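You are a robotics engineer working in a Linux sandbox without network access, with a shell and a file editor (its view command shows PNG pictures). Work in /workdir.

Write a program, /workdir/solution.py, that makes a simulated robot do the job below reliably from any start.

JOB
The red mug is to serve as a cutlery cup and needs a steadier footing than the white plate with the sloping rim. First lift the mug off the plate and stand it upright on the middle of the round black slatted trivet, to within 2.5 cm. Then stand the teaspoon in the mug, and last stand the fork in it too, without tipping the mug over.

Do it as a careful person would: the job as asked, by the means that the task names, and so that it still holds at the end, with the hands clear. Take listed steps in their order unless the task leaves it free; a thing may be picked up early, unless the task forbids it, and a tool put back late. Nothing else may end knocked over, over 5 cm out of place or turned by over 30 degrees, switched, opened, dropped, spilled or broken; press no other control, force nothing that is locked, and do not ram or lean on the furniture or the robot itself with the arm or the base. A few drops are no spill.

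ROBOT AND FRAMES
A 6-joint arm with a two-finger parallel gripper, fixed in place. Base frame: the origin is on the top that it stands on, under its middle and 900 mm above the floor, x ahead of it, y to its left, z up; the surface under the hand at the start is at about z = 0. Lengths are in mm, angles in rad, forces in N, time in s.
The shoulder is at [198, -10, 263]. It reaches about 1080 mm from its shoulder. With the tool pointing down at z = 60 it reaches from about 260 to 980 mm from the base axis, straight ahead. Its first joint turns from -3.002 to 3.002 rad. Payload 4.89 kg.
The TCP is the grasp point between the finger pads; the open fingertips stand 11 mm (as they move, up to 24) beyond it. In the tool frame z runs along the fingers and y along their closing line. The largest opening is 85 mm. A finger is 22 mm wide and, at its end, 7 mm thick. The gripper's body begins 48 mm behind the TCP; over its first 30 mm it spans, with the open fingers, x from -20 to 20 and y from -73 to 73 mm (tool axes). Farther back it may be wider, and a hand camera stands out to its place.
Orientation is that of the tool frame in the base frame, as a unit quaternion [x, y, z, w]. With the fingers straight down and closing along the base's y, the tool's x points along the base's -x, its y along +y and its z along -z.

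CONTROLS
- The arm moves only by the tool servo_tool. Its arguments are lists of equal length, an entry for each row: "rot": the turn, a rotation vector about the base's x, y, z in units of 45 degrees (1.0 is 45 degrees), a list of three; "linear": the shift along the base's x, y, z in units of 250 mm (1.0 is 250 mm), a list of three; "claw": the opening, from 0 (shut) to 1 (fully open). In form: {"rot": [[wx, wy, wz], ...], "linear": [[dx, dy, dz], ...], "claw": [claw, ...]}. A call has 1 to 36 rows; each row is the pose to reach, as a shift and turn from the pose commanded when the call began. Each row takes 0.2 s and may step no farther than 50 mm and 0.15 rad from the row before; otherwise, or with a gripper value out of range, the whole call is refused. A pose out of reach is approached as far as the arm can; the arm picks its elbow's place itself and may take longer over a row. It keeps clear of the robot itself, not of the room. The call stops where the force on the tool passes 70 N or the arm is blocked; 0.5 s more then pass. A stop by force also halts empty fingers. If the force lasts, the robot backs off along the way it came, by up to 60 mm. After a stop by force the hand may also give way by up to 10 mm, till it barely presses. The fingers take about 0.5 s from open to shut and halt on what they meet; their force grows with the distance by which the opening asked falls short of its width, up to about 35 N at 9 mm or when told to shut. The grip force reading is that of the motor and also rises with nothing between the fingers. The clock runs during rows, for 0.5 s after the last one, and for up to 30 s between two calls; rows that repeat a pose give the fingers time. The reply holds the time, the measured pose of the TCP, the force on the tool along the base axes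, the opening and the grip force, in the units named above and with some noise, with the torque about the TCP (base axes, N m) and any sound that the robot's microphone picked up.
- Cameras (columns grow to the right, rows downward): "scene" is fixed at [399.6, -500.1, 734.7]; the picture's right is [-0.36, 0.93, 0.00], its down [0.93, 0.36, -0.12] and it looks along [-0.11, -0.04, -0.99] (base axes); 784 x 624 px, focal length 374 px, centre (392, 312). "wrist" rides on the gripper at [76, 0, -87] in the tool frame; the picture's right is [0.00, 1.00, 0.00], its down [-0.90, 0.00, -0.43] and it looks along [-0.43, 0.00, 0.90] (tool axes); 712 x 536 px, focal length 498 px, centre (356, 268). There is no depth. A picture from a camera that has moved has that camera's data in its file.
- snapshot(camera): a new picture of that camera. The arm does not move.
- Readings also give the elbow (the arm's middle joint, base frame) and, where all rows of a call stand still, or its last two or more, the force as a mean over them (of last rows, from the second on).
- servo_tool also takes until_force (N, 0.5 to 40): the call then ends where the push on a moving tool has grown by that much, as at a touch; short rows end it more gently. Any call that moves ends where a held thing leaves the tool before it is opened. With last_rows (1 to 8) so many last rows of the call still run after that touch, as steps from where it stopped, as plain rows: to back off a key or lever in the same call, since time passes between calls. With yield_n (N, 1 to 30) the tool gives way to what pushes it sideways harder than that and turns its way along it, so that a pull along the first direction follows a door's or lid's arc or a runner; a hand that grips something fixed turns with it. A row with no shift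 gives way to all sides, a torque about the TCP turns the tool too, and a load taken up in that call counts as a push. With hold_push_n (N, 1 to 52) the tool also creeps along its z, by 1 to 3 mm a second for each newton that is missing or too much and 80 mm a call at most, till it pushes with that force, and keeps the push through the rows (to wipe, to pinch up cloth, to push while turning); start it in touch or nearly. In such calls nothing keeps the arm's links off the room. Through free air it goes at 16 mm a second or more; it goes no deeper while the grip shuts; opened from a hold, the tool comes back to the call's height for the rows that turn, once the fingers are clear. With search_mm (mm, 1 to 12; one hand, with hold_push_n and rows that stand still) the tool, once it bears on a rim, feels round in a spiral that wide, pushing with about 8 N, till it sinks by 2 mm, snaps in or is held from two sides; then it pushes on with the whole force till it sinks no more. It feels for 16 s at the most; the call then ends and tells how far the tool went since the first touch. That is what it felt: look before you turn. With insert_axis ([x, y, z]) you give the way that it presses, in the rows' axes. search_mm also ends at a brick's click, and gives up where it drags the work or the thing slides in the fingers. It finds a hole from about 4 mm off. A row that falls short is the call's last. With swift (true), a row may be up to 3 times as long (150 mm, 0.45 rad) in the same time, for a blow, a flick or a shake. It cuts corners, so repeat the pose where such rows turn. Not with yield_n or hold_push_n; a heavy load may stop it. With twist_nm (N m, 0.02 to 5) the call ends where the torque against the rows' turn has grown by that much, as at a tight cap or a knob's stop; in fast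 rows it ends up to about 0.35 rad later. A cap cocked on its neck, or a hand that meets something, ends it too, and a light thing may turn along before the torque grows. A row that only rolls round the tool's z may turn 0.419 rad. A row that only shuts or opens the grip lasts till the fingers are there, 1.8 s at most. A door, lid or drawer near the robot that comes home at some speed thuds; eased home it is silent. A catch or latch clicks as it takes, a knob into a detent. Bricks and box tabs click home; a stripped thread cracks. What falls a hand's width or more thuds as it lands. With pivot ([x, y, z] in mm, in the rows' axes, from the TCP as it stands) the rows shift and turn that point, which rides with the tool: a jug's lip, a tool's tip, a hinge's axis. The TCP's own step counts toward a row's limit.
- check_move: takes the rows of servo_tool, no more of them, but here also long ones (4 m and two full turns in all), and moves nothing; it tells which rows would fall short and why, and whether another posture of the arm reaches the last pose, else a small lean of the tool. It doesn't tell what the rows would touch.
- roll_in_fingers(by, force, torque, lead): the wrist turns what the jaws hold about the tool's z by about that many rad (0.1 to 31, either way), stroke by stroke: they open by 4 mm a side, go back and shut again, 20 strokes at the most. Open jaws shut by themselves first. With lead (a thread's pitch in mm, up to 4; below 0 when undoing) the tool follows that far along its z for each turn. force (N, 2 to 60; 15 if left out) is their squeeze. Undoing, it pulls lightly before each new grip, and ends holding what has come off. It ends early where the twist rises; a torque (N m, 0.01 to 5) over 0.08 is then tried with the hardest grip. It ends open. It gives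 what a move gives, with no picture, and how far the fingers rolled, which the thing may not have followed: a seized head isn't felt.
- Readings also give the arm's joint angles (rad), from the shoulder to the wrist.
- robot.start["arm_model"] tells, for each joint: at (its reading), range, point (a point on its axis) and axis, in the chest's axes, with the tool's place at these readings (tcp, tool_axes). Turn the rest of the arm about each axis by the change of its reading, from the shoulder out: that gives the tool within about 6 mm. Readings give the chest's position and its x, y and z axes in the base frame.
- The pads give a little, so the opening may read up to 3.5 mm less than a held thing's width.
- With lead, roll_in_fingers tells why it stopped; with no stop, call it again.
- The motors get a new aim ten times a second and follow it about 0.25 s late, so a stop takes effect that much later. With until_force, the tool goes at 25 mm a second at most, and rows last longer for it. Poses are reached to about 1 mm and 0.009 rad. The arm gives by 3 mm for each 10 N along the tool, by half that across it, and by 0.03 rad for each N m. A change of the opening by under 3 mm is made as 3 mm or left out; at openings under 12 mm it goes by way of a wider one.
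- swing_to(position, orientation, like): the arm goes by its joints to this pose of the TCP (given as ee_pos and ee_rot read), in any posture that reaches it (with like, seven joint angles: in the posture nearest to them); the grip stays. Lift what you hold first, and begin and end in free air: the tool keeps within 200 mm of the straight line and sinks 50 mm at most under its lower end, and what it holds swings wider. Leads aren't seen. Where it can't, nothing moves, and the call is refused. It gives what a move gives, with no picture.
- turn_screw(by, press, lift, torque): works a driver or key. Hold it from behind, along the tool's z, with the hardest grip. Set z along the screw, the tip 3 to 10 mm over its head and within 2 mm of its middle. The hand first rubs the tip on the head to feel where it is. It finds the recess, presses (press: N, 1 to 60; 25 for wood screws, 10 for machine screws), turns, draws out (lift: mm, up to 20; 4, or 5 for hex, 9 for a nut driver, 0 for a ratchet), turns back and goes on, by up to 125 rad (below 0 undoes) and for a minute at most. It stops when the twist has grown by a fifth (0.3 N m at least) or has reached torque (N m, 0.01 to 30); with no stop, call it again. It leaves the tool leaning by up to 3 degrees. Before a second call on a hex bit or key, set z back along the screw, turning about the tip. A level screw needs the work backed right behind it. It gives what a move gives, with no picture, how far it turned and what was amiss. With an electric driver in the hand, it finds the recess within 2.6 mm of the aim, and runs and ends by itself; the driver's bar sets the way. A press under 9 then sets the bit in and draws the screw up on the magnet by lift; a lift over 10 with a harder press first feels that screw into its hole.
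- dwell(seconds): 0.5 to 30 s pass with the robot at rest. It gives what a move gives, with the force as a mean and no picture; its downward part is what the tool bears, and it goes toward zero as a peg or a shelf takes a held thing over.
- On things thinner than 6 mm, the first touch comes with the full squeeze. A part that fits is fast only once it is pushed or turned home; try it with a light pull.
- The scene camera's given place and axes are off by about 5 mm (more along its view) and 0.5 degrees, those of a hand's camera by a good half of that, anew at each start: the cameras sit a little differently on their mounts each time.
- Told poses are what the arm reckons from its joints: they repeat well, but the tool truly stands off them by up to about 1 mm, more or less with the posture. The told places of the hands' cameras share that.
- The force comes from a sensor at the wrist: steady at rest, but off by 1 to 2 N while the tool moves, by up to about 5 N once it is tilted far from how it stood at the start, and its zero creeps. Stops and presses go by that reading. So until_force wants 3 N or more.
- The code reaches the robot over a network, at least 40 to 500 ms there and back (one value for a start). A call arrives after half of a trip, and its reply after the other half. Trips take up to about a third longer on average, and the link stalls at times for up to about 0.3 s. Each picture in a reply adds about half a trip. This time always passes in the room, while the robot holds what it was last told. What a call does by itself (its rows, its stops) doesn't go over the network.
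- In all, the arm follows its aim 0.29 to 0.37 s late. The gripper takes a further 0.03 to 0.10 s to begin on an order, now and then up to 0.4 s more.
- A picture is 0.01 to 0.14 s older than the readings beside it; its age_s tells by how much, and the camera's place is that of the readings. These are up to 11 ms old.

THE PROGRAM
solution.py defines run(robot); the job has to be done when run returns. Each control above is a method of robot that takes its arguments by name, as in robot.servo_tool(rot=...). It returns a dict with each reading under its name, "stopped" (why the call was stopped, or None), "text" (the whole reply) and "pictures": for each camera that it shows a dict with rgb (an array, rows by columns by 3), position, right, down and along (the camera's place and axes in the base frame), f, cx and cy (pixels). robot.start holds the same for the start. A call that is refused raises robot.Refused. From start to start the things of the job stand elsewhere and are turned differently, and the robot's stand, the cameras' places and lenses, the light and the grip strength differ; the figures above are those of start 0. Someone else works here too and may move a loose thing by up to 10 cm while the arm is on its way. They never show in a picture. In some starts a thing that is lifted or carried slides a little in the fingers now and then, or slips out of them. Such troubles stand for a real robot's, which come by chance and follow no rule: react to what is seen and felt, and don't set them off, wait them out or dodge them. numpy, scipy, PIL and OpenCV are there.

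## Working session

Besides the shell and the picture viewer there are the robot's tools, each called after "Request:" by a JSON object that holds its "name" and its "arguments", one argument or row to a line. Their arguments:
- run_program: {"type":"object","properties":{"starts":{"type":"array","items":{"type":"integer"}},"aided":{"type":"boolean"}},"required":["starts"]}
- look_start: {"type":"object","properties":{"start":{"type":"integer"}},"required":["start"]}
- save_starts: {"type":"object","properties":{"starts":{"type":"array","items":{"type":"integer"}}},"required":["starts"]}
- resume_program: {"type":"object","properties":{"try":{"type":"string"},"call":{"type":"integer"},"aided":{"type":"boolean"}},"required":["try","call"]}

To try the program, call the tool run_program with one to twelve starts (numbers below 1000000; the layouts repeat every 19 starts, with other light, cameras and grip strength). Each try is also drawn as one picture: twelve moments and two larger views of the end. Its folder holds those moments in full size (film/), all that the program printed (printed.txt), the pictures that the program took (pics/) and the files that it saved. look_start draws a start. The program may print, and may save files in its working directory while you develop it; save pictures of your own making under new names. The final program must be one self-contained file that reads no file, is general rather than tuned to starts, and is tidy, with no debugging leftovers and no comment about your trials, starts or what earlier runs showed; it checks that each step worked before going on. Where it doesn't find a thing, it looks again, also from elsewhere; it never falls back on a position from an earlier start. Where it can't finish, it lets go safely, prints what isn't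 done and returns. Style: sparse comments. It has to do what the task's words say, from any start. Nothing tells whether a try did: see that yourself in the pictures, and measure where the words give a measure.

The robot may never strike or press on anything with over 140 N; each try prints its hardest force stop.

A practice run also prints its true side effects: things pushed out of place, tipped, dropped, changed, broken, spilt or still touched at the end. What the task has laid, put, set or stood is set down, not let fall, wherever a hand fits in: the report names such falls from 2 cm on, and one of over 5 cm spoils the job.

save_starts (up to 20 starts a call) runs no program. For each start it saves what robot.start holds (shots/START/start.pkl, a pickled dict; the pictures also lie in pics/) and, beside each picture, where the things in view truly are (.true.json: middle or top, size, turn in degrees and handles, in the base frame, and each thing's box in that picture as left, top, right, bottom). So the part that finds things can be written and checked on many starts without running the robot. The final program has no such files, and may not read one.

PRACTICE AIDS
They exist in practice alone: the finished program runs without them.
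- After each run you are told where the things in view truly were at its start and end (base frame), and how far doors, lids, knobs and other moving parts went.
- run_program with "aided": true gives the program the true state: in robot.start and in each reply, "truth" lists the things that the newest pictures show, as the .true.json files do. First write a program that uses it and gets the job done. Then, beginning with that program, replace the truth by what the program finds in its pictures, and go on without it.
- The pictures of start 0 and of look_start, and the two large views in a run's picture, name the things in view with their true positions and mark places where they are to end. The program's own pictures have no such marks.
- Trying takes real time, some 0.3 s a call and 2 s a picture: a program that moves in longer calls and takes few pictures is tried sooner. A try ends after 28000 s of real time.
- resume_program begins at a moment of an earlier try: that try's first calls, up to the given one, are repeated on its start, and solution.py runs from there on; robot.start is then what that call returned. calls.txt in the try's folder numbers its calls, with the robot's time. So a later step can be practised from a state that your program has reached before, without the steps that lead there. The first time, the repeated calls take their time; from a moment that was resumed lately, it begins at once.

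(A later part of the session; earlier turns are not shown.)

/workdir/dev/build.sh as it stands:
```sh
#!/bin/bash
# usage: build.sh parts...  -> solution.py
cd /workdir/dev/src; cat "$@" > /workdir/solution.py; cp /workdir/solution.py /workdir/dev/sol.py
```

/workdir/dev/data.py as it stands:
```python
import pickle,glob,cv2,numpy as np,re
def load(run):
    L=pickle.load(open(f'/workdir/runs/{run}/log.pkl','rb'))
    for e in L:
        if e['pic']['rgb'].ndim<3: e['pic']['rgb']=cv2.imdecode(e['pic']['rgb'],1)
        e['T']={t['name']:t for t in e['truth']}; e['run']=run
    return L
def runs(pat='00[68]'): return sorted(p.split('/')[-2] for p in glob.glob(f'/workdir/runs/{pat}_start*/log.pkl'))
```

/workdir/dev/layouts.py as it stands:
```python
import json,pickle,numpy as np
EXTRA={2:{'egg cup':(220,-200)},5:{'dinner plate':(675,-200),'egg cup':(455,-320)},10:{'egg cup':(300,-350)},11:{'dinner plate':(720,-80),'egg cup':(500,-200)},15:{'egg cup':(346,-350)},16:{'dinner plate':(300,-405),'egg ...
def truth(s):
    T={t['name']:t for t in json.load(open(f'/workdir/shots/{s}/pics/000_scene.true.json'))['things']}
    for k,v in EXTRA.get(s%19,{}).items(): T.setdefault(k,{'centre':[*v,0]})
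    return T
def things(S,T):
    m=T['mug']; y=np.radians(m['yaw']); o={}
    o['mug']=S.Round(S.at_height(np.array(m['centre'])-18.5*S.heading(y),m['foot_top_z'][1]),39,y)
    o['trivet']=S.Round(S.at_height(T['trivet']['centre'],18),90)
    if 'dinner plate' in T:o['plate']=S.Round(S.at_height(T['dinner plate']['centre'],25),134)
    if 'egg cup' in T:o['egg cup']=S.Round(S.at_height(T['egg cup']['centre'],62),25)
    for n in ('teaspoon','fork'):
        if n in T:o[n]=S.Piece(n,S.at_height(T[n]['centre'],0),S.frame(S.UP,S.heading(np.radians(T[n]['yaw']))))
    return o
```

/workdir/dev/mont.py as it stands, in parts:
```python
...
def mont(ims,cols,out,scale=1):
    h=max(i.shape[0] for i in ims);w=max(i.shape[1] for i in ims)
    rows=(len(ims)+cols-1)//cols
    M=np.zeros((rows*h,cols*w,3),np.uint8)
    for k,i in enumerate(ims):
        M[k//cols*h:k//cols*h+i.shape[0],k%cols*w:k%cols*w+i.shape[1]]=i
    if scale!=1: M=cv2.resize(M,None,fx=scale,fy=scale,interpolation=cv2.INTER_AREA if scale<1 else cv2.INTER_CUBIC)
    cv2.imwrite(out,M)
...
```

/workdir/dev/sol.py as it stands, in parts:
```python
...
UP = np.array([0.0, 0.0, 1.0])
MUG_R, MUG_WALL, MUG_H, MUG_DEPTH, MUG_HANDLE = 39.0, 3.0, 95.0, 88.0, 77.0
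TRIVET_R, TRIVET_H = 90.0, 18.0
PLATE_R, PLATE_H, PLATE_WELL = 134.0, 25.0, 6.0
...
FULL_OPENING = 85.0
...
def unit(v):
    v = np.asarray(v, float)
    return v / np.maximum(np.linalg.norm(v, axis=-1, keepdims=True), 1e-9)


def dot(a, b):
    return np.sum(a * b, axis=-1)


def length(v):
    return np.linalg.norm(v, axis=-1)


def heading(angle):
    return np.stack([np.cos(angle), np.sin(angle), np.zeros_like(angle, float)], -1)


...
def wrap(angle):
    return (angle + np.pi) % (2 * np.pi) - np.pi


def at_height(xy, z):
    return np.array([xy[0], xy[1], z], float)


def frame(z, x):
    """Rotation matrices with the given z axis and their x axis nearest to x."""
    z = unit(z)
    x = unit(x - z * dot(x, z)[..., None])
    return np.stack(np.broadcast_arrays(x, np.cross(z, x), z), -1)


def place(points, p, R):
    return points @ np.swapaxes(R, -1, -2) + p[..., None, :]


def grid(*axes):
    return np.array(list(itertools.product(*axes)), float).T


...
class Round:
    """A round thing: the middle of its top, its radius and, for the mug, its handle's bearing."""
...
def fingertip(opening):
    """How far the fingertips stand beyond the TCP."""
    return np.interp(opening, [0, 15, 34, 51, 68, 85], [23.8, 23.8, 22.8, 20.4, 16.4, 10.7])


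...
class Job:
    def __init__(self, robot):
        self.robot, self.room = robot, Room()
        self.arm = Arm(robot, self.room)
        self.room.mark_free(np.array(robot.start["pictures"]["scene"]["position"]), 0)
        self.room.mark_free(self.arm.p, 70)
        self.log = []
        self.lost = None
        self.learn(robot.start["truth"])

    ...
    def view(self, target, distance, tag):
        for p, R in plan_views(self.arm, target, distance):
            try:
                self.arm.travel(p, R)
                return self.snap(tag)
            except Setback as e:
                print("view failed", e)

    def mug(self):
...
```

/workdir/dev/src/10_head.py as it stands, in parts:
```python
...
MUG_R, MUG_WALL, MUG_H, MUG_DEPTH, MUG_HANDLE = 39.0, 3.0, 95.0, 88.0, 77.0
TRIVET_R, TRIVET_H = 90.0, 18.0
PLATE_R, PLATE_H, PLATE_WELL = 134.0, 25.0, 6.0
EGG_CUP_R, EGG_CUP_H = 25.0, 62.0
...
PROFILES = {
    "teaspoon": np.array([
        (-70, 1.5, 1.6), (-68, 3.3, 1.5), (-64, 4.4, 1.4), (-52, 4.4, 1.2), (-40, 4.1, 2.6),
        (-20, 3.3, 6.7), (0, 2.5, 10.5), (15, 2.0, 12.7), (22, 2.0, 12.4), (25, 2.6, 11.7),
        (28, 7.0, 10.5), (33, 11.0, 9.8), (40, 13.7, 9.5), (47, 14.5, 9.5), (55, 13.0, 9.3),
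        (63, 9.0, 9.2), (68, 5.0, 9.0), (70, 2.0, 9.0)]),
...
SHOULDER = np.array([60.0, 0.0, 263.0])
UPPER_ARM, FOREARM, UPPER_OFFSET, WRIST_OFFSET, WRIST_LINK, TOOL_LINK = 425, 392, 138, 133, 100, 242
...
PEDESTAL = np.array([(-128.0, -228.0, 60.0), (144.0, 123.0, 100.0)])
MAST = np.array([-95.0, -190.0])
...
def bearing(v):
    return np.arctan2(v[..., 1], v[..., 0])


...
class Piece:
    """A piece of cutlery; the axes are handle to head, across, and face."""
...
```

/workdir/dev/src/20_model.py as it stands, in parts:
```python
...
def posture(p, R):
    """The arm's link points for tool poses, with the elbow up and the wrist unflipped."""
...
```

View /workdir/dev/a.png

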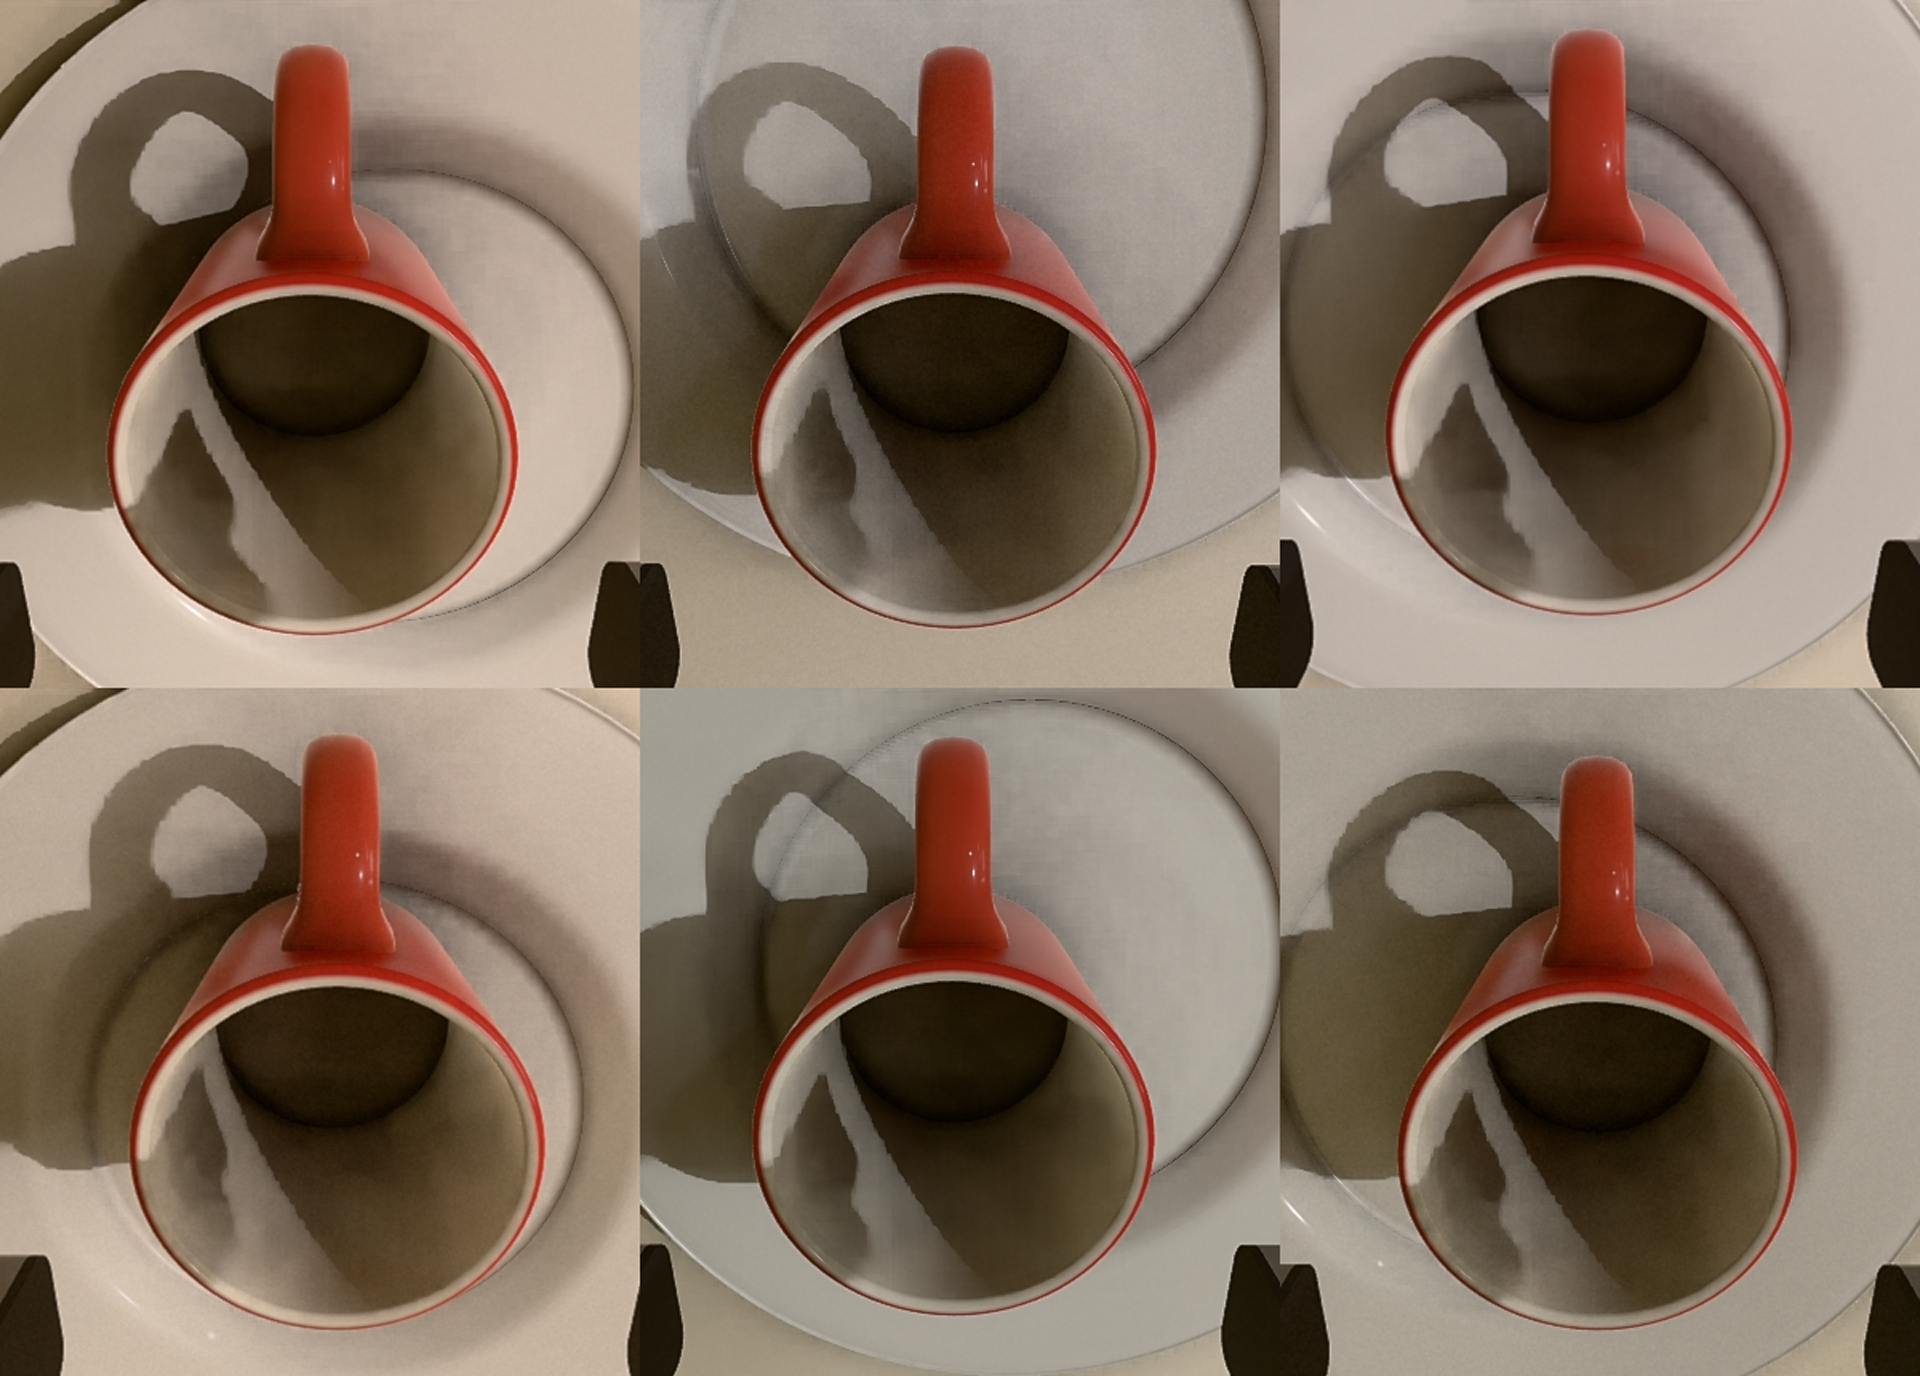

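```bash
cd /workdir/dev; cat > src/25_sight.py <<'E'
# ---------------------------------------------------------------- pictures

def blurred(image, sigma):
    return cv2.GaussianBlur(image, (0, 0), sigma) if sigma > 0.3 else image


def redness(rgb):
    return (rgb[..., 0] - rgb[..., 1]) / (rgb[..., 0] + rgb[..., 1] + 10)


def blueness(rgb):
    return (rgb[..., 2] - rgb[..., 0]) / (rgb[..., 2] + rgb[..., 0] + 20)


def edge_field(rgb, sigma, floor):
    """For each pixel the doubled angle of its edge's normal as a vector, saturating with contrast."""
    level = blurred(np.log(rgb.mean(-1) + 20), sigma)
    gx, gy = (cv2.Scharr(level, cv2.CV_32F, dx, 1 - dx, scale=1 / 32) for dx in (1, 0))
    power = gx * gx + gy * gy
    soft = floor ** 2 + 6 * np.median(power)
    return np.dstack([gx * gx - gy * gy, 2 * gx * gy]) / (power + soft)[..., None]


def circle(radius, count=72):
    return radius * heading(np.linspace(0, 2 * np.pi, count, endpoint=False))


def climb(score, guess, steps, rounds=3):
    """Maximise a batch-wise score on ever finer grids round the guess; returns place and score."""
    offsets = grid(*[(0, -1, 1, -2, 2)] * len(steps)).T * steps
    for _ in range(rounds):
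        for _ in range(3):
            values = score(guess + offsets)
            best = np.argmax(values)
            guess = guess + offsets[best]
            if best == 0:
                break
        offsets = offsets / 2.5
    return guess, float(values[best])


def peaks(scores, count, spacing):
    """Row and column of the highest entries that lie at least spacing apart."""
    scores = scores.copy()
    for _ in range(count):
        row, column = np.unravel_index(np.argmax(scores), scores.shape)
        if scores[row, column] <= 0:
            return
        yield row, column
        cv2.circle(scores, (int(column), int(row)), int(spacing), 0, -1)


class View:
    """A picture with its camera; clear is zero where the robot hides the room."""

    def __init__(self, picture):
        self.rgb = picture["rgb"].astype(np.float32)
        self.eye = np.array(picture["position"], float)
        self.axes = np.array([picture[key] for key in ("right", "down", "along")], float)
        self.focal, self.centre = picture["f"], np.array([picture["cx"], picture["cy"]]) - 0.5
        self.clear = np.zeros(self.rgb.shape[:2], np.float32)
        self.clear[3:-3, 3:-3] = 1

    def pixels(self, points):
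        local = (points - self.eye) @ self.axes.T
        return self.centre + self.focal * local[..., :2] / np.maximum(local[..., 2:], 1)

    def on_level(self, pixels, z):
        rays = self.axes[2] + ((np.asarray(pixels) - self.centre) / self.focal) @ self.axes[:2]
        return self.eye + rays * (z - self.eye[2]) / np.minimum(rays[..., 2:], -0.05)

    def scale(self, point):
        """Pixels to the mm at a point."""
        return self.focal / max((point - self.eye) @ self.axes[2], 30)

    def hide(self, corners):
        """Mask the convex body with these corners."""
        if ((corners - self.eye) @ self.axes[2]).min() > 10:
            cv2.fillConvexPoly(self.clear, cv2.convexHull(self.pixels(corners).astype(np.int32)), 0)

    def sample(self, image, points):
        pixels = self.pixels(points).astype(np.float32)
        values = cv2.remap(image, pixels.reshape(-1, pixels.shape[-2], 2), None, cv2.INTER_LINEAR)
        return values.reshape(pixels.shape[:-1] + image.shape[2:])

    def contrast(self, image, high, low):
        """By how much an image is higher at some points than at their partners, and which pairs show."""
        seen = self.sample(self.clear, high) * self.sample(self.clear, low)
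        return seen * (self.sample(image, high) - self.sample(image, low)), seen

    def alignment(self, field, starts, ends):
        """How well an edge field follows each of these strokes, and which of them show."""
        dx, dy = np.moveaxis(unit(self.pixels(ends) - self.pixels(starts)), -1, 0)
        middles = (starts + ends) / 2
        seen = self.sample(self.clear, middles)
        return seen * dot(self.sample(field, middles), np.stack([dy * dy - dx * dx, -2 * dx * dy], -1)), seen

    def chart(self, z, step, centre, reach):
        """The picture laid flat on a level round a place: its points, colours and clear parts."""
        span = np.arange(-reach, reach, step)
        x, y = np.meshgrid(centre[0] + span, centre[1] + span)
        points = np.dstack([x, y, np.full_like(x, z)])
        clear = self.sample(self.clear, points) * (length(points - self.eye) < 1600)
        rows, columns = np.nonzero(clear > 0.5)
        window = np.s_[rows.min():rows.max() + 1, columns.min():columns.max() + 1] if len(rows) else np.s_[:9, :9]
        rgb = blurred(self.rgb, 0.45 * step * self.scale(points[window].mean((0, 1))))
        return points[window], self.sample(rgb, points[window]), (clear[window] > 0.99).astype(np.float32)


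def share_seen(values, seen, least=0.5):
    """The mean over what shows, marked down where less than a given share does."""
    return values.sum(-1) / np.maximum(seen.sum(-1), least * seen.shape[-1])


def stamp(points, weights, step):
    """A filter kernel with these weights at these offsets."""
    cells = np.round(points[:, :2] / step).astype(int)
    size = np.abs(cells).max()
    kernel = np.zeros((2 * size + 1, 2 * size + 1), np.float32)
    np.add.at(kernel, (cells[:, 1] + size, cells[:, 0] + size), weights)
    return kernel


def spread(image, points, weights, step):
    return cv2.filter2D(image, -1, stamp(points, weights, step), borderType=cv2.BORDER_CONSTANT)


def finger_blocks(opening):
    """Corners, in the tool frame, of convex blocks that cover the fingers and their links."""
    tip, half = fingertip(opening), opening / 2
    blocks = [grid((-14, 14), (half - 2.5, half + 11), (tip + 3, tip - 40)).T,
              grid((-11, 11), (half + 5, half + 19), (tip - 8, tip - 42)).T,
              np.vstack([grid((-22, 22), (half + 1, half + 38), [tip - 35]).T,
                         grid((-22, 22), (10, 80), [-62]).T])]
    return [block * [1, side, 1] for block in blocks for side in (-1, 1)]


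def camera_offset(view, p, R):
    """How far the hand camera sits off its told place (tool axes), from the outline of the open pads."""
    tip, half = fingertip(FULL_OPENING) - 0.5, FULL_OPENING / 2
    strokes = [((11, half + 1.5, tip), (11, half + 6.5, tip), (0.5, 0, 0.5)),
               ((8, half, tip), (-8, half, tip), (0, -0.5, 0.2)),
               ((-11, half, tip - 4), (-11, half, tip - 22), (-0.3, -0.4, 0))]
    inner = np.vstack([np.linspace(a, b, 10) for a, b, _ in strokes])
    outward = np.repeat([away for _, _, away in strokes], 10, axis=0)
    inner, outward = (np.vstack([part, part * [1, -1, 1]]) for part in (inner, outward))
    level = blurred(np.log(view.rgb.mean(-1) + 20), 1.0)

    def score(offsets):
        edge = inner - offsets[:, None]
        steps, _ = view.contrast(level, place(edge + outward, p, R), place(edge - outward, p, R))
        return np.tanh(steps / 0.8).mean(-1)

    trials = grid(*[np.arange(-6, 6.1, 0.75)] * 3).T
    return climb(score, trials[np.argmax(score(trials))], [0.3] * 3)


def fit_mug(view, guess):
    """Fit the line between the white rim and the red wall; returns the mug and the fit's score."""
    red, scale = np.clip(redness(view.rgb), 0.05, 0.5), view.scale(guess)
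    top = guess
    for width, step in ((3.0, 1.5), (max(0.6, 1.0 / scale), 0.4)):
        image = blurred(red, 0.35 * width * scale)

        def score(tops):
            steps, seen = view.contrast(image, *(tops[:, None] + circle(MUG_GLAZE + way * width) for way in (1, -1)))
            return share_seen(np.tanh(steps / 0.12), seen, 0.35)

        sight = unit(top - view.eye)
        basis = frame(sight, heading(0.0)).T * [[1], [1], [2 * length(top - view.eye) / 150]]
        moved, quality = climb(lambda shifts: score(top + shifts @ basis), np.zeros(3), [step] * 3)
        top = top + moved @ basis
    return Round(top, MUG_R, handle_bearing(view, top)), quality


def handle_bearing(view, top):
    ways = np.radians(np.arange(0, 360, 2.0))
    out, side = heading(ways)[:, None], heading(ways + np.pi / 2)[:, None]
    arch = top + out * np.array([50, 57, 63, 68, 71])[:, None] - UP * np.array([15, 17, 21, 28, 38])[:, None]
    red = np.clip((redness(view.rgb) - 0.25) / 0.2, 0, 1)
    score = sum(view.contrast(red, arch + 3 * sign * side, arch + 12 * sign * side)[0].mean(-1) for sign in (1, -1))
    score = ndimage.gaussian_filter1d(score, 1.5, mode="wrap")
    return ways[np.argmax(score)] if score.max() > 0.4 else None


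def find_mug(view, near, reach):
    """The upright mug in a close picture, as (mug, score)."""
    step, z = 1.5, MUG_H + (PLATE_WELL + TRIVET_H) / 2 if near[2] < 80 else near[2]
    points, rgb, clear = view.chart(z, step, near, reach)
    red = np.clip(redness(rgb), 0.1, 0.35) - 0.1
    ring = np.vstack([circle(MUG_R + 1, 120), circle(MUG_R - 1, 120), circle(MUG_R - 6, 120), circle(MUG_R - 12, 120)])
    scores = spread(cv2.dilate(red, np.ones((3, 3))) * clear, ring, np.repeat([1, 1, -1, -1], 120), step)
    fits = [fit_mug(view, points[cell]) for cell in peaks(scores, 3, 8)]
    return max(fits, key=lambda fit: fit[1], default=(None, 0.0))


E
sed -i 's/^TRIVET_R, TRIVET_H/MUG_GLAZE = 38.0\nTRIVET_R, TRIVET_H/' src/10_head.py
cat > ev.py <<'E'
import sol as S,numpy as np,cv2,time,sys
from data import *
from mont import mont
from scipy.spatial.transform import Rotation as Rot
np.set_printoptions(precision=1,suppress=True,linewidth=160)
def toolpose(pic):
    A=np.array([pic['right'],pic['down'],pic['along']],float)
    s,c=0.4305,0.9026
    R=A.T@np.array([[0,1,0],[-c,0,-s],[-s,0,c]])
    U,_,V=np.linalg.svd(R); R=U@V
    return np.array(pic['position'])-R@np.array([75.7,0,-86.4]),R
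def wview(e,off=np.zeros(3),mask=True):
    v=S.View(e['pic']); p,R=toolpose(e['pic'])
    v.eye=v.eye+R@off
    if mask:
        for b in S.finger_blocks(e['width']): v.hide(S.place(b,p,R))
    return v
def mugtop(T):
    m=T['mug']; return S.at_height(np.array(m['centre'])-18.5*S.heading(np.radians(m['yaw'])),m['foot_top_z'][1])
_c={}
def calib(L):
    r=L[0]['run']
    if r not in _c:
        e=[e for e in L if e['cam']=='wrist' and e['width']>84][0]
        _c[r]=S.camera_offset(wview(e,mask=False),*toolpose(e['pic']))[0]
    return _c[r]
E
cat > t8.py <<'E'
from ev import *
for r in runs():
    L=load(r); offs=[]
    for e in L:
        if e['cam']=='wrist' and e['width']>84 and len(offs)<6 and e['tag']!='mug low':
            o,q=S.camera_offset(wview(e,mask=False),*toolpose(e['pic'])); offs.append(np.r_[o,q*10])
    offs=np.array(offs); off=np.median(offs,0)[:3]
    out=[]
    for e in L:
        if e['tag'] in('mug hover',):
            p,R=toolpose(e['pic'])
            for o in (0*off,off):
                m,q=S.find_mug(wview(e,o),mugtop(e['T'])+[20,-15,0],120)
                out.append(((m.top-mugtop(e['T']))@R,round(q,2)))
            out.append(round(np.degrees(S.wrap(m.handle-np.radians(e['T']['mug']['yaw']))),1) if m.handle is not None else None)
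            break
    print(r,off,np.ptp(offs,axis=0)[:3],offs[:,3].min().round(1),*[x if not isinstance(x,tuple) else f'{x[0]} {x[1]}' for x in out])
E
./build.sh 10_head.py 20_model.py 25_sight.py 30_plan.py 35_plan2.py 90_aided.py; time python t8.py
```

```text
006_start0 [ 2.2 -0.   5.5] [2.3 0.5 0.7] 5.8 [ 1.1 -0.1 -6.3] 0.87 [ 3.2 -0.3 -0.7] 0.86 1.0
006_start1 [ 1.6 -0.1  1.5] [0.2 0.1 0.5] 6.0 [-0.2  0.2 -0.7] 0.95 [1.4 0.1 0.8] 0.95 0.0
006_start15 [-1.5  0.6  1.9] [2.3 0.4 1.7] 5.7 [ 4.6 -0.4 -2. ] 0.89 [ 3.1  0.2 -0. ] 0.89 0.0
006_start18 [ 3.3 -0.4 -1.2] [0.1 0.  0.2] 5.7
006_start2 [ 1.3 -0.7 -0.1] [1.1 0.  1.5] 5.7 [ 0.1  1.7 -0.3] 0.95 [ 1.4  0.9 -0.4] 0.95 0.0
006_start3 [0.8 2.2 0.6] [1.8 0.  1.6] 5.8 [-0.9 -1.2 -1.8] 0.95 [ 0.   1.1 -1.3] 0.95 0.0
006_start4 [2.4 0.8 3.5] [1.9 0.7 1.4] 5.8 [ 0.1 -1.3 -3.3] 0.91 [ 2.5 -0.5  0.2] 0.91 0.0
006_start6 [ 5.3 -0.5 -0.7] [1.4 0.1 1.6] 6.1 [-3.6  1.2 -0.1] 0.93 [ 1.5  0.8 -0.6] 0.93 0.0
008_start10 [ 0.2  0.8 -3.8] [0.2 0.  0.4] 6.0 [2.9 0.3 3.2] 0.98 [ 2.7  1.1 -0.2] 0.98 0.0
008_start11 [ 0.1 -2.1 -0.8] [1.1 0.1 1.4] 5.4 [1.7 2.9 0.6] 0.7 [ 1.9  0.8 -0.2] 0.71 1.0
008_start12 [-0.4 -4.7  3.6] [1.2 0.  1. ] 5.4 [ 1.9  4.9 -4.5] 0.91 [ 1.8  0.3 -1.3] 0.91 0.0
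008_start13 [2.  3.3 0.5] [1.3 0.  1.1] 5.8 [-0.7 -4.5 -0.9] 0.97 [ 1.4 -1.2 -0.5] 0.97 0.0
008_start14 [ 2.1  0.2 -1.1] [1.  0.  1.4] 6.1 [0.7 0.9 0.8] 0.94 [ 2.5  1.1 -0.1] 0.94 0.0
008_start16 [2.2 2.3 0.9] [1.2 0.1 1.4] 5.0 [ 0.8 -1.8 -1.2] 0.92 [2.6 0.2 0.5] 0.87 0.0
008_start18 [ 3.  -0.3 -1.1] [0.3 0.2 0.2] 5.7 [-0.1  0.9  1. ] 0.84 [ 2.9  0.6 -0.1] 0.84 0.0
008_start2 [ 1.4 -0.7 -0.2] [1.  0.  1.5] 5.8 [ 0.3  1.1 -0.2] 0.9 [ 1.8  0.4 -0.5] 0.91 1.0
008_start5 [-0.1  0.3  1.1] [1.3 0.  1.5] 5.3 [ 0.6 -1.1 -2.3] 0.93 [ 0.7 -0.8 -1.4] 0.93 0.0
008_start6 [ 5.2 -0.5 -0.7] [1.4 0.1 1.7] 6.0 [-3.6  1.3 -0.2] 0.93 [ 1.5  0.9 -0.7] 0.92 0.0
008_start8 [3.9 0.6 0.4] [1.1 0.1 1.5] 5.6 [-1.  -1.6 -1.1] 0.95 [ 3.  -1.1 -0.9] 0.95 0.0
008_start9 [-2.7  0.5 -0.4] [1.2 0.  1.1] 5.3 [ 3.6 -1.2 -0.3] 0.92 [ 0.7 -0.7 -0.4] 0.91 0.0
real	0m21.374s
user	0m20.588s
sys	0m0.923s
```

```bash
cd /workdir/dev; python - <<'E'
s=open('src/25_sight.py').read()
s=s.replace('''    strokes = [((11, half + 1.5, tip), (11, half + 6.5, tip), (0.5, 0, 0.5)),
               ((8, half, tip), (-8, half, tip), (0, -0.5, 0.2)),
               ((-11, half, tip - 4), (-11, half, tip - 22), (-0.3, -0.4, 0))]''','''    strokes = [((9.5, half + 1.5, tip), (9.5, half + 6.5, tip), (0.5, 0, 0.5)),
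               ((7, half, tip), (-9, half, tip), (0, -0.5, 0.2)),
               ((-12, half, tip - 4), (-12, half, tip - 22), (-0.3, -0.4, 0))]''')
open('src/25_sight.py','w').write(s)
E
cat > src/26_find.py <<'E'
def robot_blocks(p, R):
    """Corners of convex blocks that cover the robot as the room's camera sees it."""
    arm = posture(p, R)
    aside = UPPER_OFFSET * arm["left"]
    links = [(SHOULDER * [1, 1, 0], SHOULDER, 85), (SHOULDER, SHOULDER + 1.2 * aside, 80),
             (SHOULDER + aside, arm["elbow"] + aside, 75), (arm["elbow"] + aside, arm["elbow"], 75),
             (arm["elbow"], arm["w1"], 55), (arm["w1"] - 30 * arm["left"], arm["w2"] + 30 * arm["left"], 58),
             (arm["w2"] - 30 * arm["link"], p - TOOL_LINK * R[:, 2], 58),
             (p - (TOOL_LINK + 30) * R[:, 2], p - 110 * R[:, 2], 55),
             (at_height(MAST, 60), at_height(MAST, 900), 45)]
    ball = unit(grid(*[(-1, 0, 1)] * 3).T)
    blocks = [np.vstack([a + radius * ball, b + radius * ball]) for a, b, radius in links]
    blocks += [place(grid(*sides).T, p, R) for sides in (((-24, 24), (-78, 78), (-110, 25)),
                                                         ((-55, 108), (-28, 28), (-130, -75)))]
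    return blocks + [grid(*(PEDESTAL + [[-10], [10]]).T).T]


def mug_blocks(mug):
    blocks = [np.vstack([mug.top + circle(MUG_R + 3, 24) - depth * UP for depth in (-2, MUG_H)])]
    if mug.handle is not None:
        ear = grid((MUG_R, MUG_HANDLE + 3), (-12, 12), (-8, -80)).T
        blocks.append(place(ear, mug.top, frame(UP, heading(mug.handle))))
    return blocks


def blobs(view, mask, z, areas):
    """Middles, on a level, of the patches of a mask whose area in square mm is in range; largest first."""
    mask = cv2.morphologyEx((mask & (view.clear > 0)).astype(np.uint8), cv2.MORPH_CLOSE, np.ones((5, 5)))
    count, labels, stats, _ = cv2.connectedComponentsWithStats(mask)
    found = []
    for label, (left, top, width, height, area) in enumerate(stats[1:], 1):
        middle = view.on_level([left + width / 2, top + height / 2], z)
        area = area / view.scale(middle) ** 2
        if areas[0] < area < areas[1] and length(middle - SHOULDER) < 1200:
            whole = view.clear[cv2.dilate((labels == label).astype(np.uint8), np.ones((5, 5))) > 0].all()
            found.append((area, middle, whole))
    return [(middle, whole) for _, middle, whole in sorted(found, key=lambda item: -item[0])]


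def spot_mug(view):
    rgb = blurred(view.rgb, 0.7)
    red = (redness(rgb) > 0.4) & (rgb[..., 0] > 50) & (rgb[..., 2] > 0.3 * rgb[..., 1])
    return [middle for middle, _ in blobs(view, red, 65, (120, 20000))]


def find_egg_cup(view):
    rgb = blurred(view.rgb, 0.7)
    blue = (blueness(rgb) > 0.08) & (rgb[..., 2] > 1.05 * rgb[..., 1])
    for middle, whole in blobs(view, blue, EGG_CUP_H / 2, (250, 5000)):
        if whole:
            return Round(at_height(middle, EGG_CUP_H), EGG_CUP_R + 8)
    return None


def find_trivet(view, near, reach):
    """The trivet as (trivet, score): a black ring with light all round it."""
    step = 3.0
    points, rgb, clear = view.chart(TRIVET_H, step, near, reach)
    light = rgb.mean(-1)
    black = np.clip((0.45 - light / np.percentile(view.rgb.mean(-1), 80)) / 0.15, 0, 1)
    scores = (spread(black * clear, circle(TRIVET_R - 4, 180), 1, step)
              - spread(black * clear, circle(TRIVET_R + 12, 180), 1, step))
    level = blurred(np.log(view.rgb.mean(-1) + 20), 1.2 * view.scale(points.mean((0, 1))))

    def score(places):
        tops = np.c_[places, np.full(len(places), TRIVET_H - 3)][:, None]
        steps, seen = view.contrast(level, tops + circle(TRIVET_R + 4), tops + circle(TRIVET_R - 3))
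        return share_seen(np.tanh(steps / 0.5), seen, 0.45)

    fits = [climb(score, points[cell][:2], (2, 2), 2) for cell in peaks(scores, 3, 8)]
    return max(((Round(at_height(xy, TRIVET_H), TRIVET_R), quality) for xy, quality in fits),
               key=lambda fit: fit[1], default=(None, 0.0))


def find_plate(view, mug):
    """The plate under the mug as (plate, score), by the edge of its rim."""
    field = blurred(edge_field(view.rgb, 1.0, 0.01), 1.5 * view.scale(at_height(mug.top, PLATE_H)))
    ring = circle(PLATE_R, 90)

    def score(places):
        tops = np.c_[places, np.full(len(places), PLATE_H)][:, None]
        return share_seen(*view.alignment(field, tops + ring, tops + np.roll(ring, 1, 0)))

    trials = mug.top[:2] + grid(*[np.arange(-60, 61, 2.5)] * 2).T
    xy, quality = climb(score, trials[np.argmax(score(trials))], (1, 1), 1)
    return Round(at_height(xy, PLATE_H), PLATE_R), quality


def outline(name):
    """Short strokes along a piece's edges in its own frame: their starts, ends, and which are of the head."""
    s, width, height = PROFILES[name].T
    side = np.c_[s, width, height]
    run = np.r_[0, np.cumsum(length(np.diff(side[:, :2], axis=0)))]
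    lines = [np.stack([np.interp(np.linspace(0, run[-1], int(run[-1] / 3.5)), run, part) for part in side.T], -1)]
    if name == "fork":
        tine = np.linspace(58, 95, 9)
        lines.append(np.c_[tine, np.full(9, 3.4), np.interp(tine, s, height)])
    lines += [part * [1, -1, 1] for part in lines]
    starts, ends = np.vstack([part[:-1] for part in lines]), np.vstack([part[1:] for part in lines])
    return starts, ends, starts[:, 0] > 22


def lying(name, x, y, yaw, face, ground):
    """Origins and axes of a piece that has settled on the ground at these places; face is 1 or -1."""
    half = PROFILES[name][-1, 0]
    s = np.linspace(-half, half, 25)
    height = np.interp(s, *PROFILES[name][:, ::2].T)
    under = height - np.interp(s, *BULGES[name]) - 1 if face > 0 else -height - 1
    along, middle = heading(yaw), np.stack([x, y, 0 * x], -1)
    need = ground(middle[:, None] + s[:, None] * along[:, None]) - under
    slopes = np.linspace(-0.45, 0.45, 91)
    rises = (need[:, None] - slopes[:, None] * (s - BALANCE)).max(-1)
    slope = slopes[rises.argmin(-1)]
    origins = middle + (rises.min(-1) - slope * BALANCE)[:, None] * UP
    along = unit(along + slope[:, None] * UP)
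    return origins, frame(face * (UP - along * along[:, 2:]), along)


BALANCE = 3.0
BULGES = {"teaspoon": ((25, 36, 47, 58, 70), (0, 6.5, 8.5, 6.5, 0)), "fork": ((0, 1), (0, 0))}


class Cutlery:
    """Finds the teaspoon or the fork in a view by how well its edges follow their outline."""

    def __init__(self, view, ground):
        self.view, self.ground = view, ground
        self.fine = edge_field(view.rgb, 1.0, 0.015)

    def rate(self, name, origins, axes, field):
        starts, ends, head = outline(name)
        values, seen = self.view.alignment(field, place(starts, origins, axes), place(ends, origins, axes))
        return values, seen, head

    def fit(self, name, x, y, yaw, face):
        half = PROFILES[name][-1, 0]
        scale = self.view.scale(np.array([x, y, 0]))
        guess = np.array([x, y, yaw])
        for blur, step in ((1.6, 1.5), (0.5, 0.5)):
            field = blurred(self.fine, blur * scale)

            def score(poses):
                values, seen, _ = self.rate(name, *lying(name, *poses.T, face, self.ground), field)
                return share_seen(values, seen)

            guess, _ = climb(score, guess, np.array([1, 1, 1.3 / half]) * step, 1 if step > 1 else 2)
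        origins, axes = lying(name, *guess[:, None], face, self.ground)
        values, seen, head = self.rate(name, origins, axes, field)
        parts = [share_seen(values[0, part], seen[0, part], 0.3) for part in (head, ~head)]
        piece = Piece(name, origins[0], axes[0])
        halo = place(surround(name), piece.origin, piece.axes)
        clutter = share_seen(self.view.sample(length(field) * self.view.clear, halo), self.view.sample(self.view.clear, halo))
        return piece, (parts[0], parts[1], clutter, seen.mean())

    def candidates(self, name, near, reach, count=4):
        step = 2.0
        points, rgb, clear = self.view.chart(7, step / 2, near, reach)
        field = edge_field(rgb, 0.8, 0.015) * cv2.erode(clear, np.ones((5, 5)))[..., None]
        field = blurred(field, 1.6)[::2, ::2]
        points = points[::2, ::2]
        layers = [np.ascontiguousarray(layer) for layer in (field[..., 0], field[..., 1], length(field))]
        starts, ends, head = outline(name)
        halo = surround(name)
        yaws = np.radians(np.arange(0, 360, 4))
        maps = []
        for yaw in yaws:
            turn = frame(UP, heading(yaw))
            middles, doubled = (starts + ends) @ turn.T / 2, 2 * (bearing(ends - starts) + yaw)
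            weight = np.where(head, 0.5 / head.sum(), 0.5 / (~head).sum())
            maps.append(spread(layers[0], middles, -np.cos(doubled) * weight, step)
                        + spread(layers[1], middles, -np.sin(doubled) * weight, step)
                        - spread(layers[2], halo @ turn.T, 0.7 / len(halo), step))
        maps = np.array(maps)
        return [(*points[cell][:2], yaws[maps[:, cell[0], cell[1]].argmax()], maps[:, cell[0], cell[1]].max())
                for cell in peaks(maps.max(0), count, 6)]


def surround(name):
    """Points round a piece, and in line with it, where no edges belong."""
    s, width, _ = PROFILES[name].T
    stations = np.linspace(s[0], s[-1], 16)
    beside = np.c_[stations, np.interp(stations, s, width) + 16, 0 * stations]
    beyond_ends = grid(np.r_[s[0] - np.array([10, 16, 22, 28]), s[-1] + np.array([12, 18, 24])], (-4, 0, 4), [0]).T
    return np.vstack([beside, beside * [1, -1, 1], beyond_ends])


E
cat > b.sh <<'E'
./build.sh 10_head.py 20_model.py 25_sight.py 26_find.py 30_plan.py 35_plan2.py ${1:-90_aided.py}
E
chmod +x b.sh; ./b.sh
cat >> ev.py <<'E'
import pickle
from layouts import truth,things
def sview(pic,p,R):
    v=S.View(pic)
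    for b in S.robot_blocks(p,R): v.hide(b)
    return v
def start(s):
    st=pickle.load(open(f'../shots/{s}/start.pkl','rb'))
    p=np.array(st['ee_pos']);R=Rot.from_quat(st['ee_rot']).as_matrix()
    return st,p,R
def show(v,label=''):
    im=(v.rgb*(0.55+0.45*v.clear[...,None])).astype(np.uint8)[:,:,::-1].copy()
    cv2.putText(im,label,(5,22),0,0.7,(0,255,0),2); return im
def dots(im,v,P,col=(0,255,0)):
    for u in v.pixels(P): cv2.circle(im,(int(round(u[0]*4)),int(round(u[1]*4))),4,col,-1,cv2.LINE_AA,2)
def drawpiece(im,v,pc,col=(0,255,0)):
    a,b,_=S.outline(pc.name); dots(im,v,S.place((a+b)/2,pc.origin,pc.axes),col)
flat=lambda P:0*P[...,0]
E
cat > t9.py <<'E'
from ev import *
ims=[]
for s in range(19):
    st,p,R=start(s); T=things(S,truth(s)); v=sview(st['pictures']['scene'],p,R); im=show(v,str(s))
    t=time.time()
    ms=S.spot_mug(v); tr,q=S.find_trivet(v,S.SHOULDER,1000); eg=S.find_egg_cup(v)
    print(s,'mug',[int(S.length((m-T['mug'].top)[:2])) for m in ms],'trivet',int(S.length(tr.top-T['trivet'].top)),round(q,2),'egg',eg and 'egg cup' in T and int(S.length(eg.top-T['egg cup'].top)),end=' ')
    dots(im,v,tr.top+S.circle(90))
    C=S.Cutlery(v,flat)
    for n in ('teaspoon','fork'):
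        cs=C.candidates(n,(tr.top+S.SHOULDER)/2,500,3)
        print(n[:2],[(int(S.length(np.array(c[:2])-T[n].origin[:2])) if n in T else -1,round(float(c[3]),2)) for c in cs],end=' ')
        drawpiece(im,v,S.Piece(n,S.at_height(cs[0],0),S.frame(S.UP,S.heading(cs[0][2]))),(0,0,255) if n=='fork' else (255,0,0))
    print('%.1fs'%(time.time()-t)); ims.append(im)
mont(ims,5,'a.png',0.5)
E
python t9.py
```

```text
0 mug [66] trivet 18 0.92 egg 8 te [(13, 0.56), (23, 0.39), (81, 0.39)] fo [(15, 0.63), (26, 0.52), (10, 0.49)] 10.4s
1 mug [42] trivet 5 0.99 egg 17 te [(4, 0.56), (9, 0.38), (341, 0.37)] fo [(5, 0.53), (614, 0.51), (616, 0.5)] 7.4s
2 mug [46] trivet 5 0.95 egg 22 te [(2, 0.65), (14, 0.44), (452, 0.39)] fo [(3, 0.57), (533, 0.46), (544, 0.45)] 9.3s
3 mug [63] trivet 24 0.94 egg 39 te [(19, 0.5), (358, 0.36), (361, 0.34)] fo [(607, 0.49), (603, 0.49), (597, 0.48)] 7.6s
4 mug [44, 35] trivet 10 0.92 egg None te [(10, 0.52), (176, 0.36), (186, 0.33)] fo [(11, 0.61), (12, 0.52), (19, 0.44)] 8.9s
5 mug [49, 75] trivet 4 0.94 egg 24 te [(6, 0.62), (221, 0.42), (8, 0.37)] fo [(414, 0.51), (10, 0.48), (413, 0.47)] 8.9s
6 mug [41] trivet 7 0.95 egg 9 te [(383, 0.44), (429, 0.41), (382, 0.4)] fo [(657, 0.55), (660, 0.54), (655, 0.51)] 7.9s
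7 mug [30, 84] trivet 6 0.93 egg 6 te [(8, 0.64), (4, 0.5), (20, 0.37)] fo [(8, 0.52), (20, 0.48), (473, 0.47)] 8.1s
8 mug [57] trivet 15 0.96 egg 34 te [(12, 0.59), (353, 0.4), (383, 0.37)] fo [(502, 0.48), (10, 0.47), (503, 0.46)] 6.3s
9 mug [37] trivet 7 0.84 egg 7 te [(5, 0.46), (267, 0.41), (459, 0.38)] fo [(432, 0.57), (434, 0.57), (431, 0.53)] 8.2s
10 mug [45] trivet 5 0.95 egg 19 te [(1, 0.73), (13, 0.48), (303, 0.46)] fo [(4, 0.7), (15, 0.57), (10, 0.56)] 9.3s
11 mug [51] trivet 12 0.98 egg 28 te [(5, 0.59), (17, 0.4), (449, 0.33)] fo [(421, 0.48), (424, 0.47), (419, 0.45)] 9.6s
12 mug [29] trivet 9 0.74 egg 4 te [(13, 0.48), (447, 0.42), (376, 0.33)] fo [(536, 0.46), (538, 0.46), (528, 0.44)] 9.5s
13 mug [56] trivet 13 0.97 egg 1216 te [(10, 0.5), (452, 0.44), (452, 0.42)] fo [(649, 0.54), (648, 0.53), (651, 0.51)] 8.3s
14 mug [19] trivet 24 0.75 egg 14 te [(23, 0.61), (12, 0.45), (380, 0.42)] fo [(639, 0.54), (637, 0.52), (641, 0.51)] 8.9s
15 mug [57] trivet 8 0.92 egg 22 te [(7, 0.58), (15, 0.39), (542, 0.39)] fo [(699, 0.53), (696, 0.51), (707, 0.5)] 8.9s
16 mug [56] trivet 5 0.85 egg 1040 te [(6, 0.47), (492, 0.45), (456, 0.39)] fo [(489, 0.39), (442, 0.39), (6, 0.38)] 9.8s
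17 mug [30] trivet 11 0.93 egg 11 te [(12, 0.59), (7, 0.43), (394, 0.41)] fo [(633, 0.58), (635, 0.56), (631, 0.55)] 9.8s
18 mug [24] trivet 2 0.98 egg None te [(1, 0.48), (224, 0.48), (212, 0.39)] fo [(9, 0.59), (3, 0.54), (21, 0.49)] 10.1s
```

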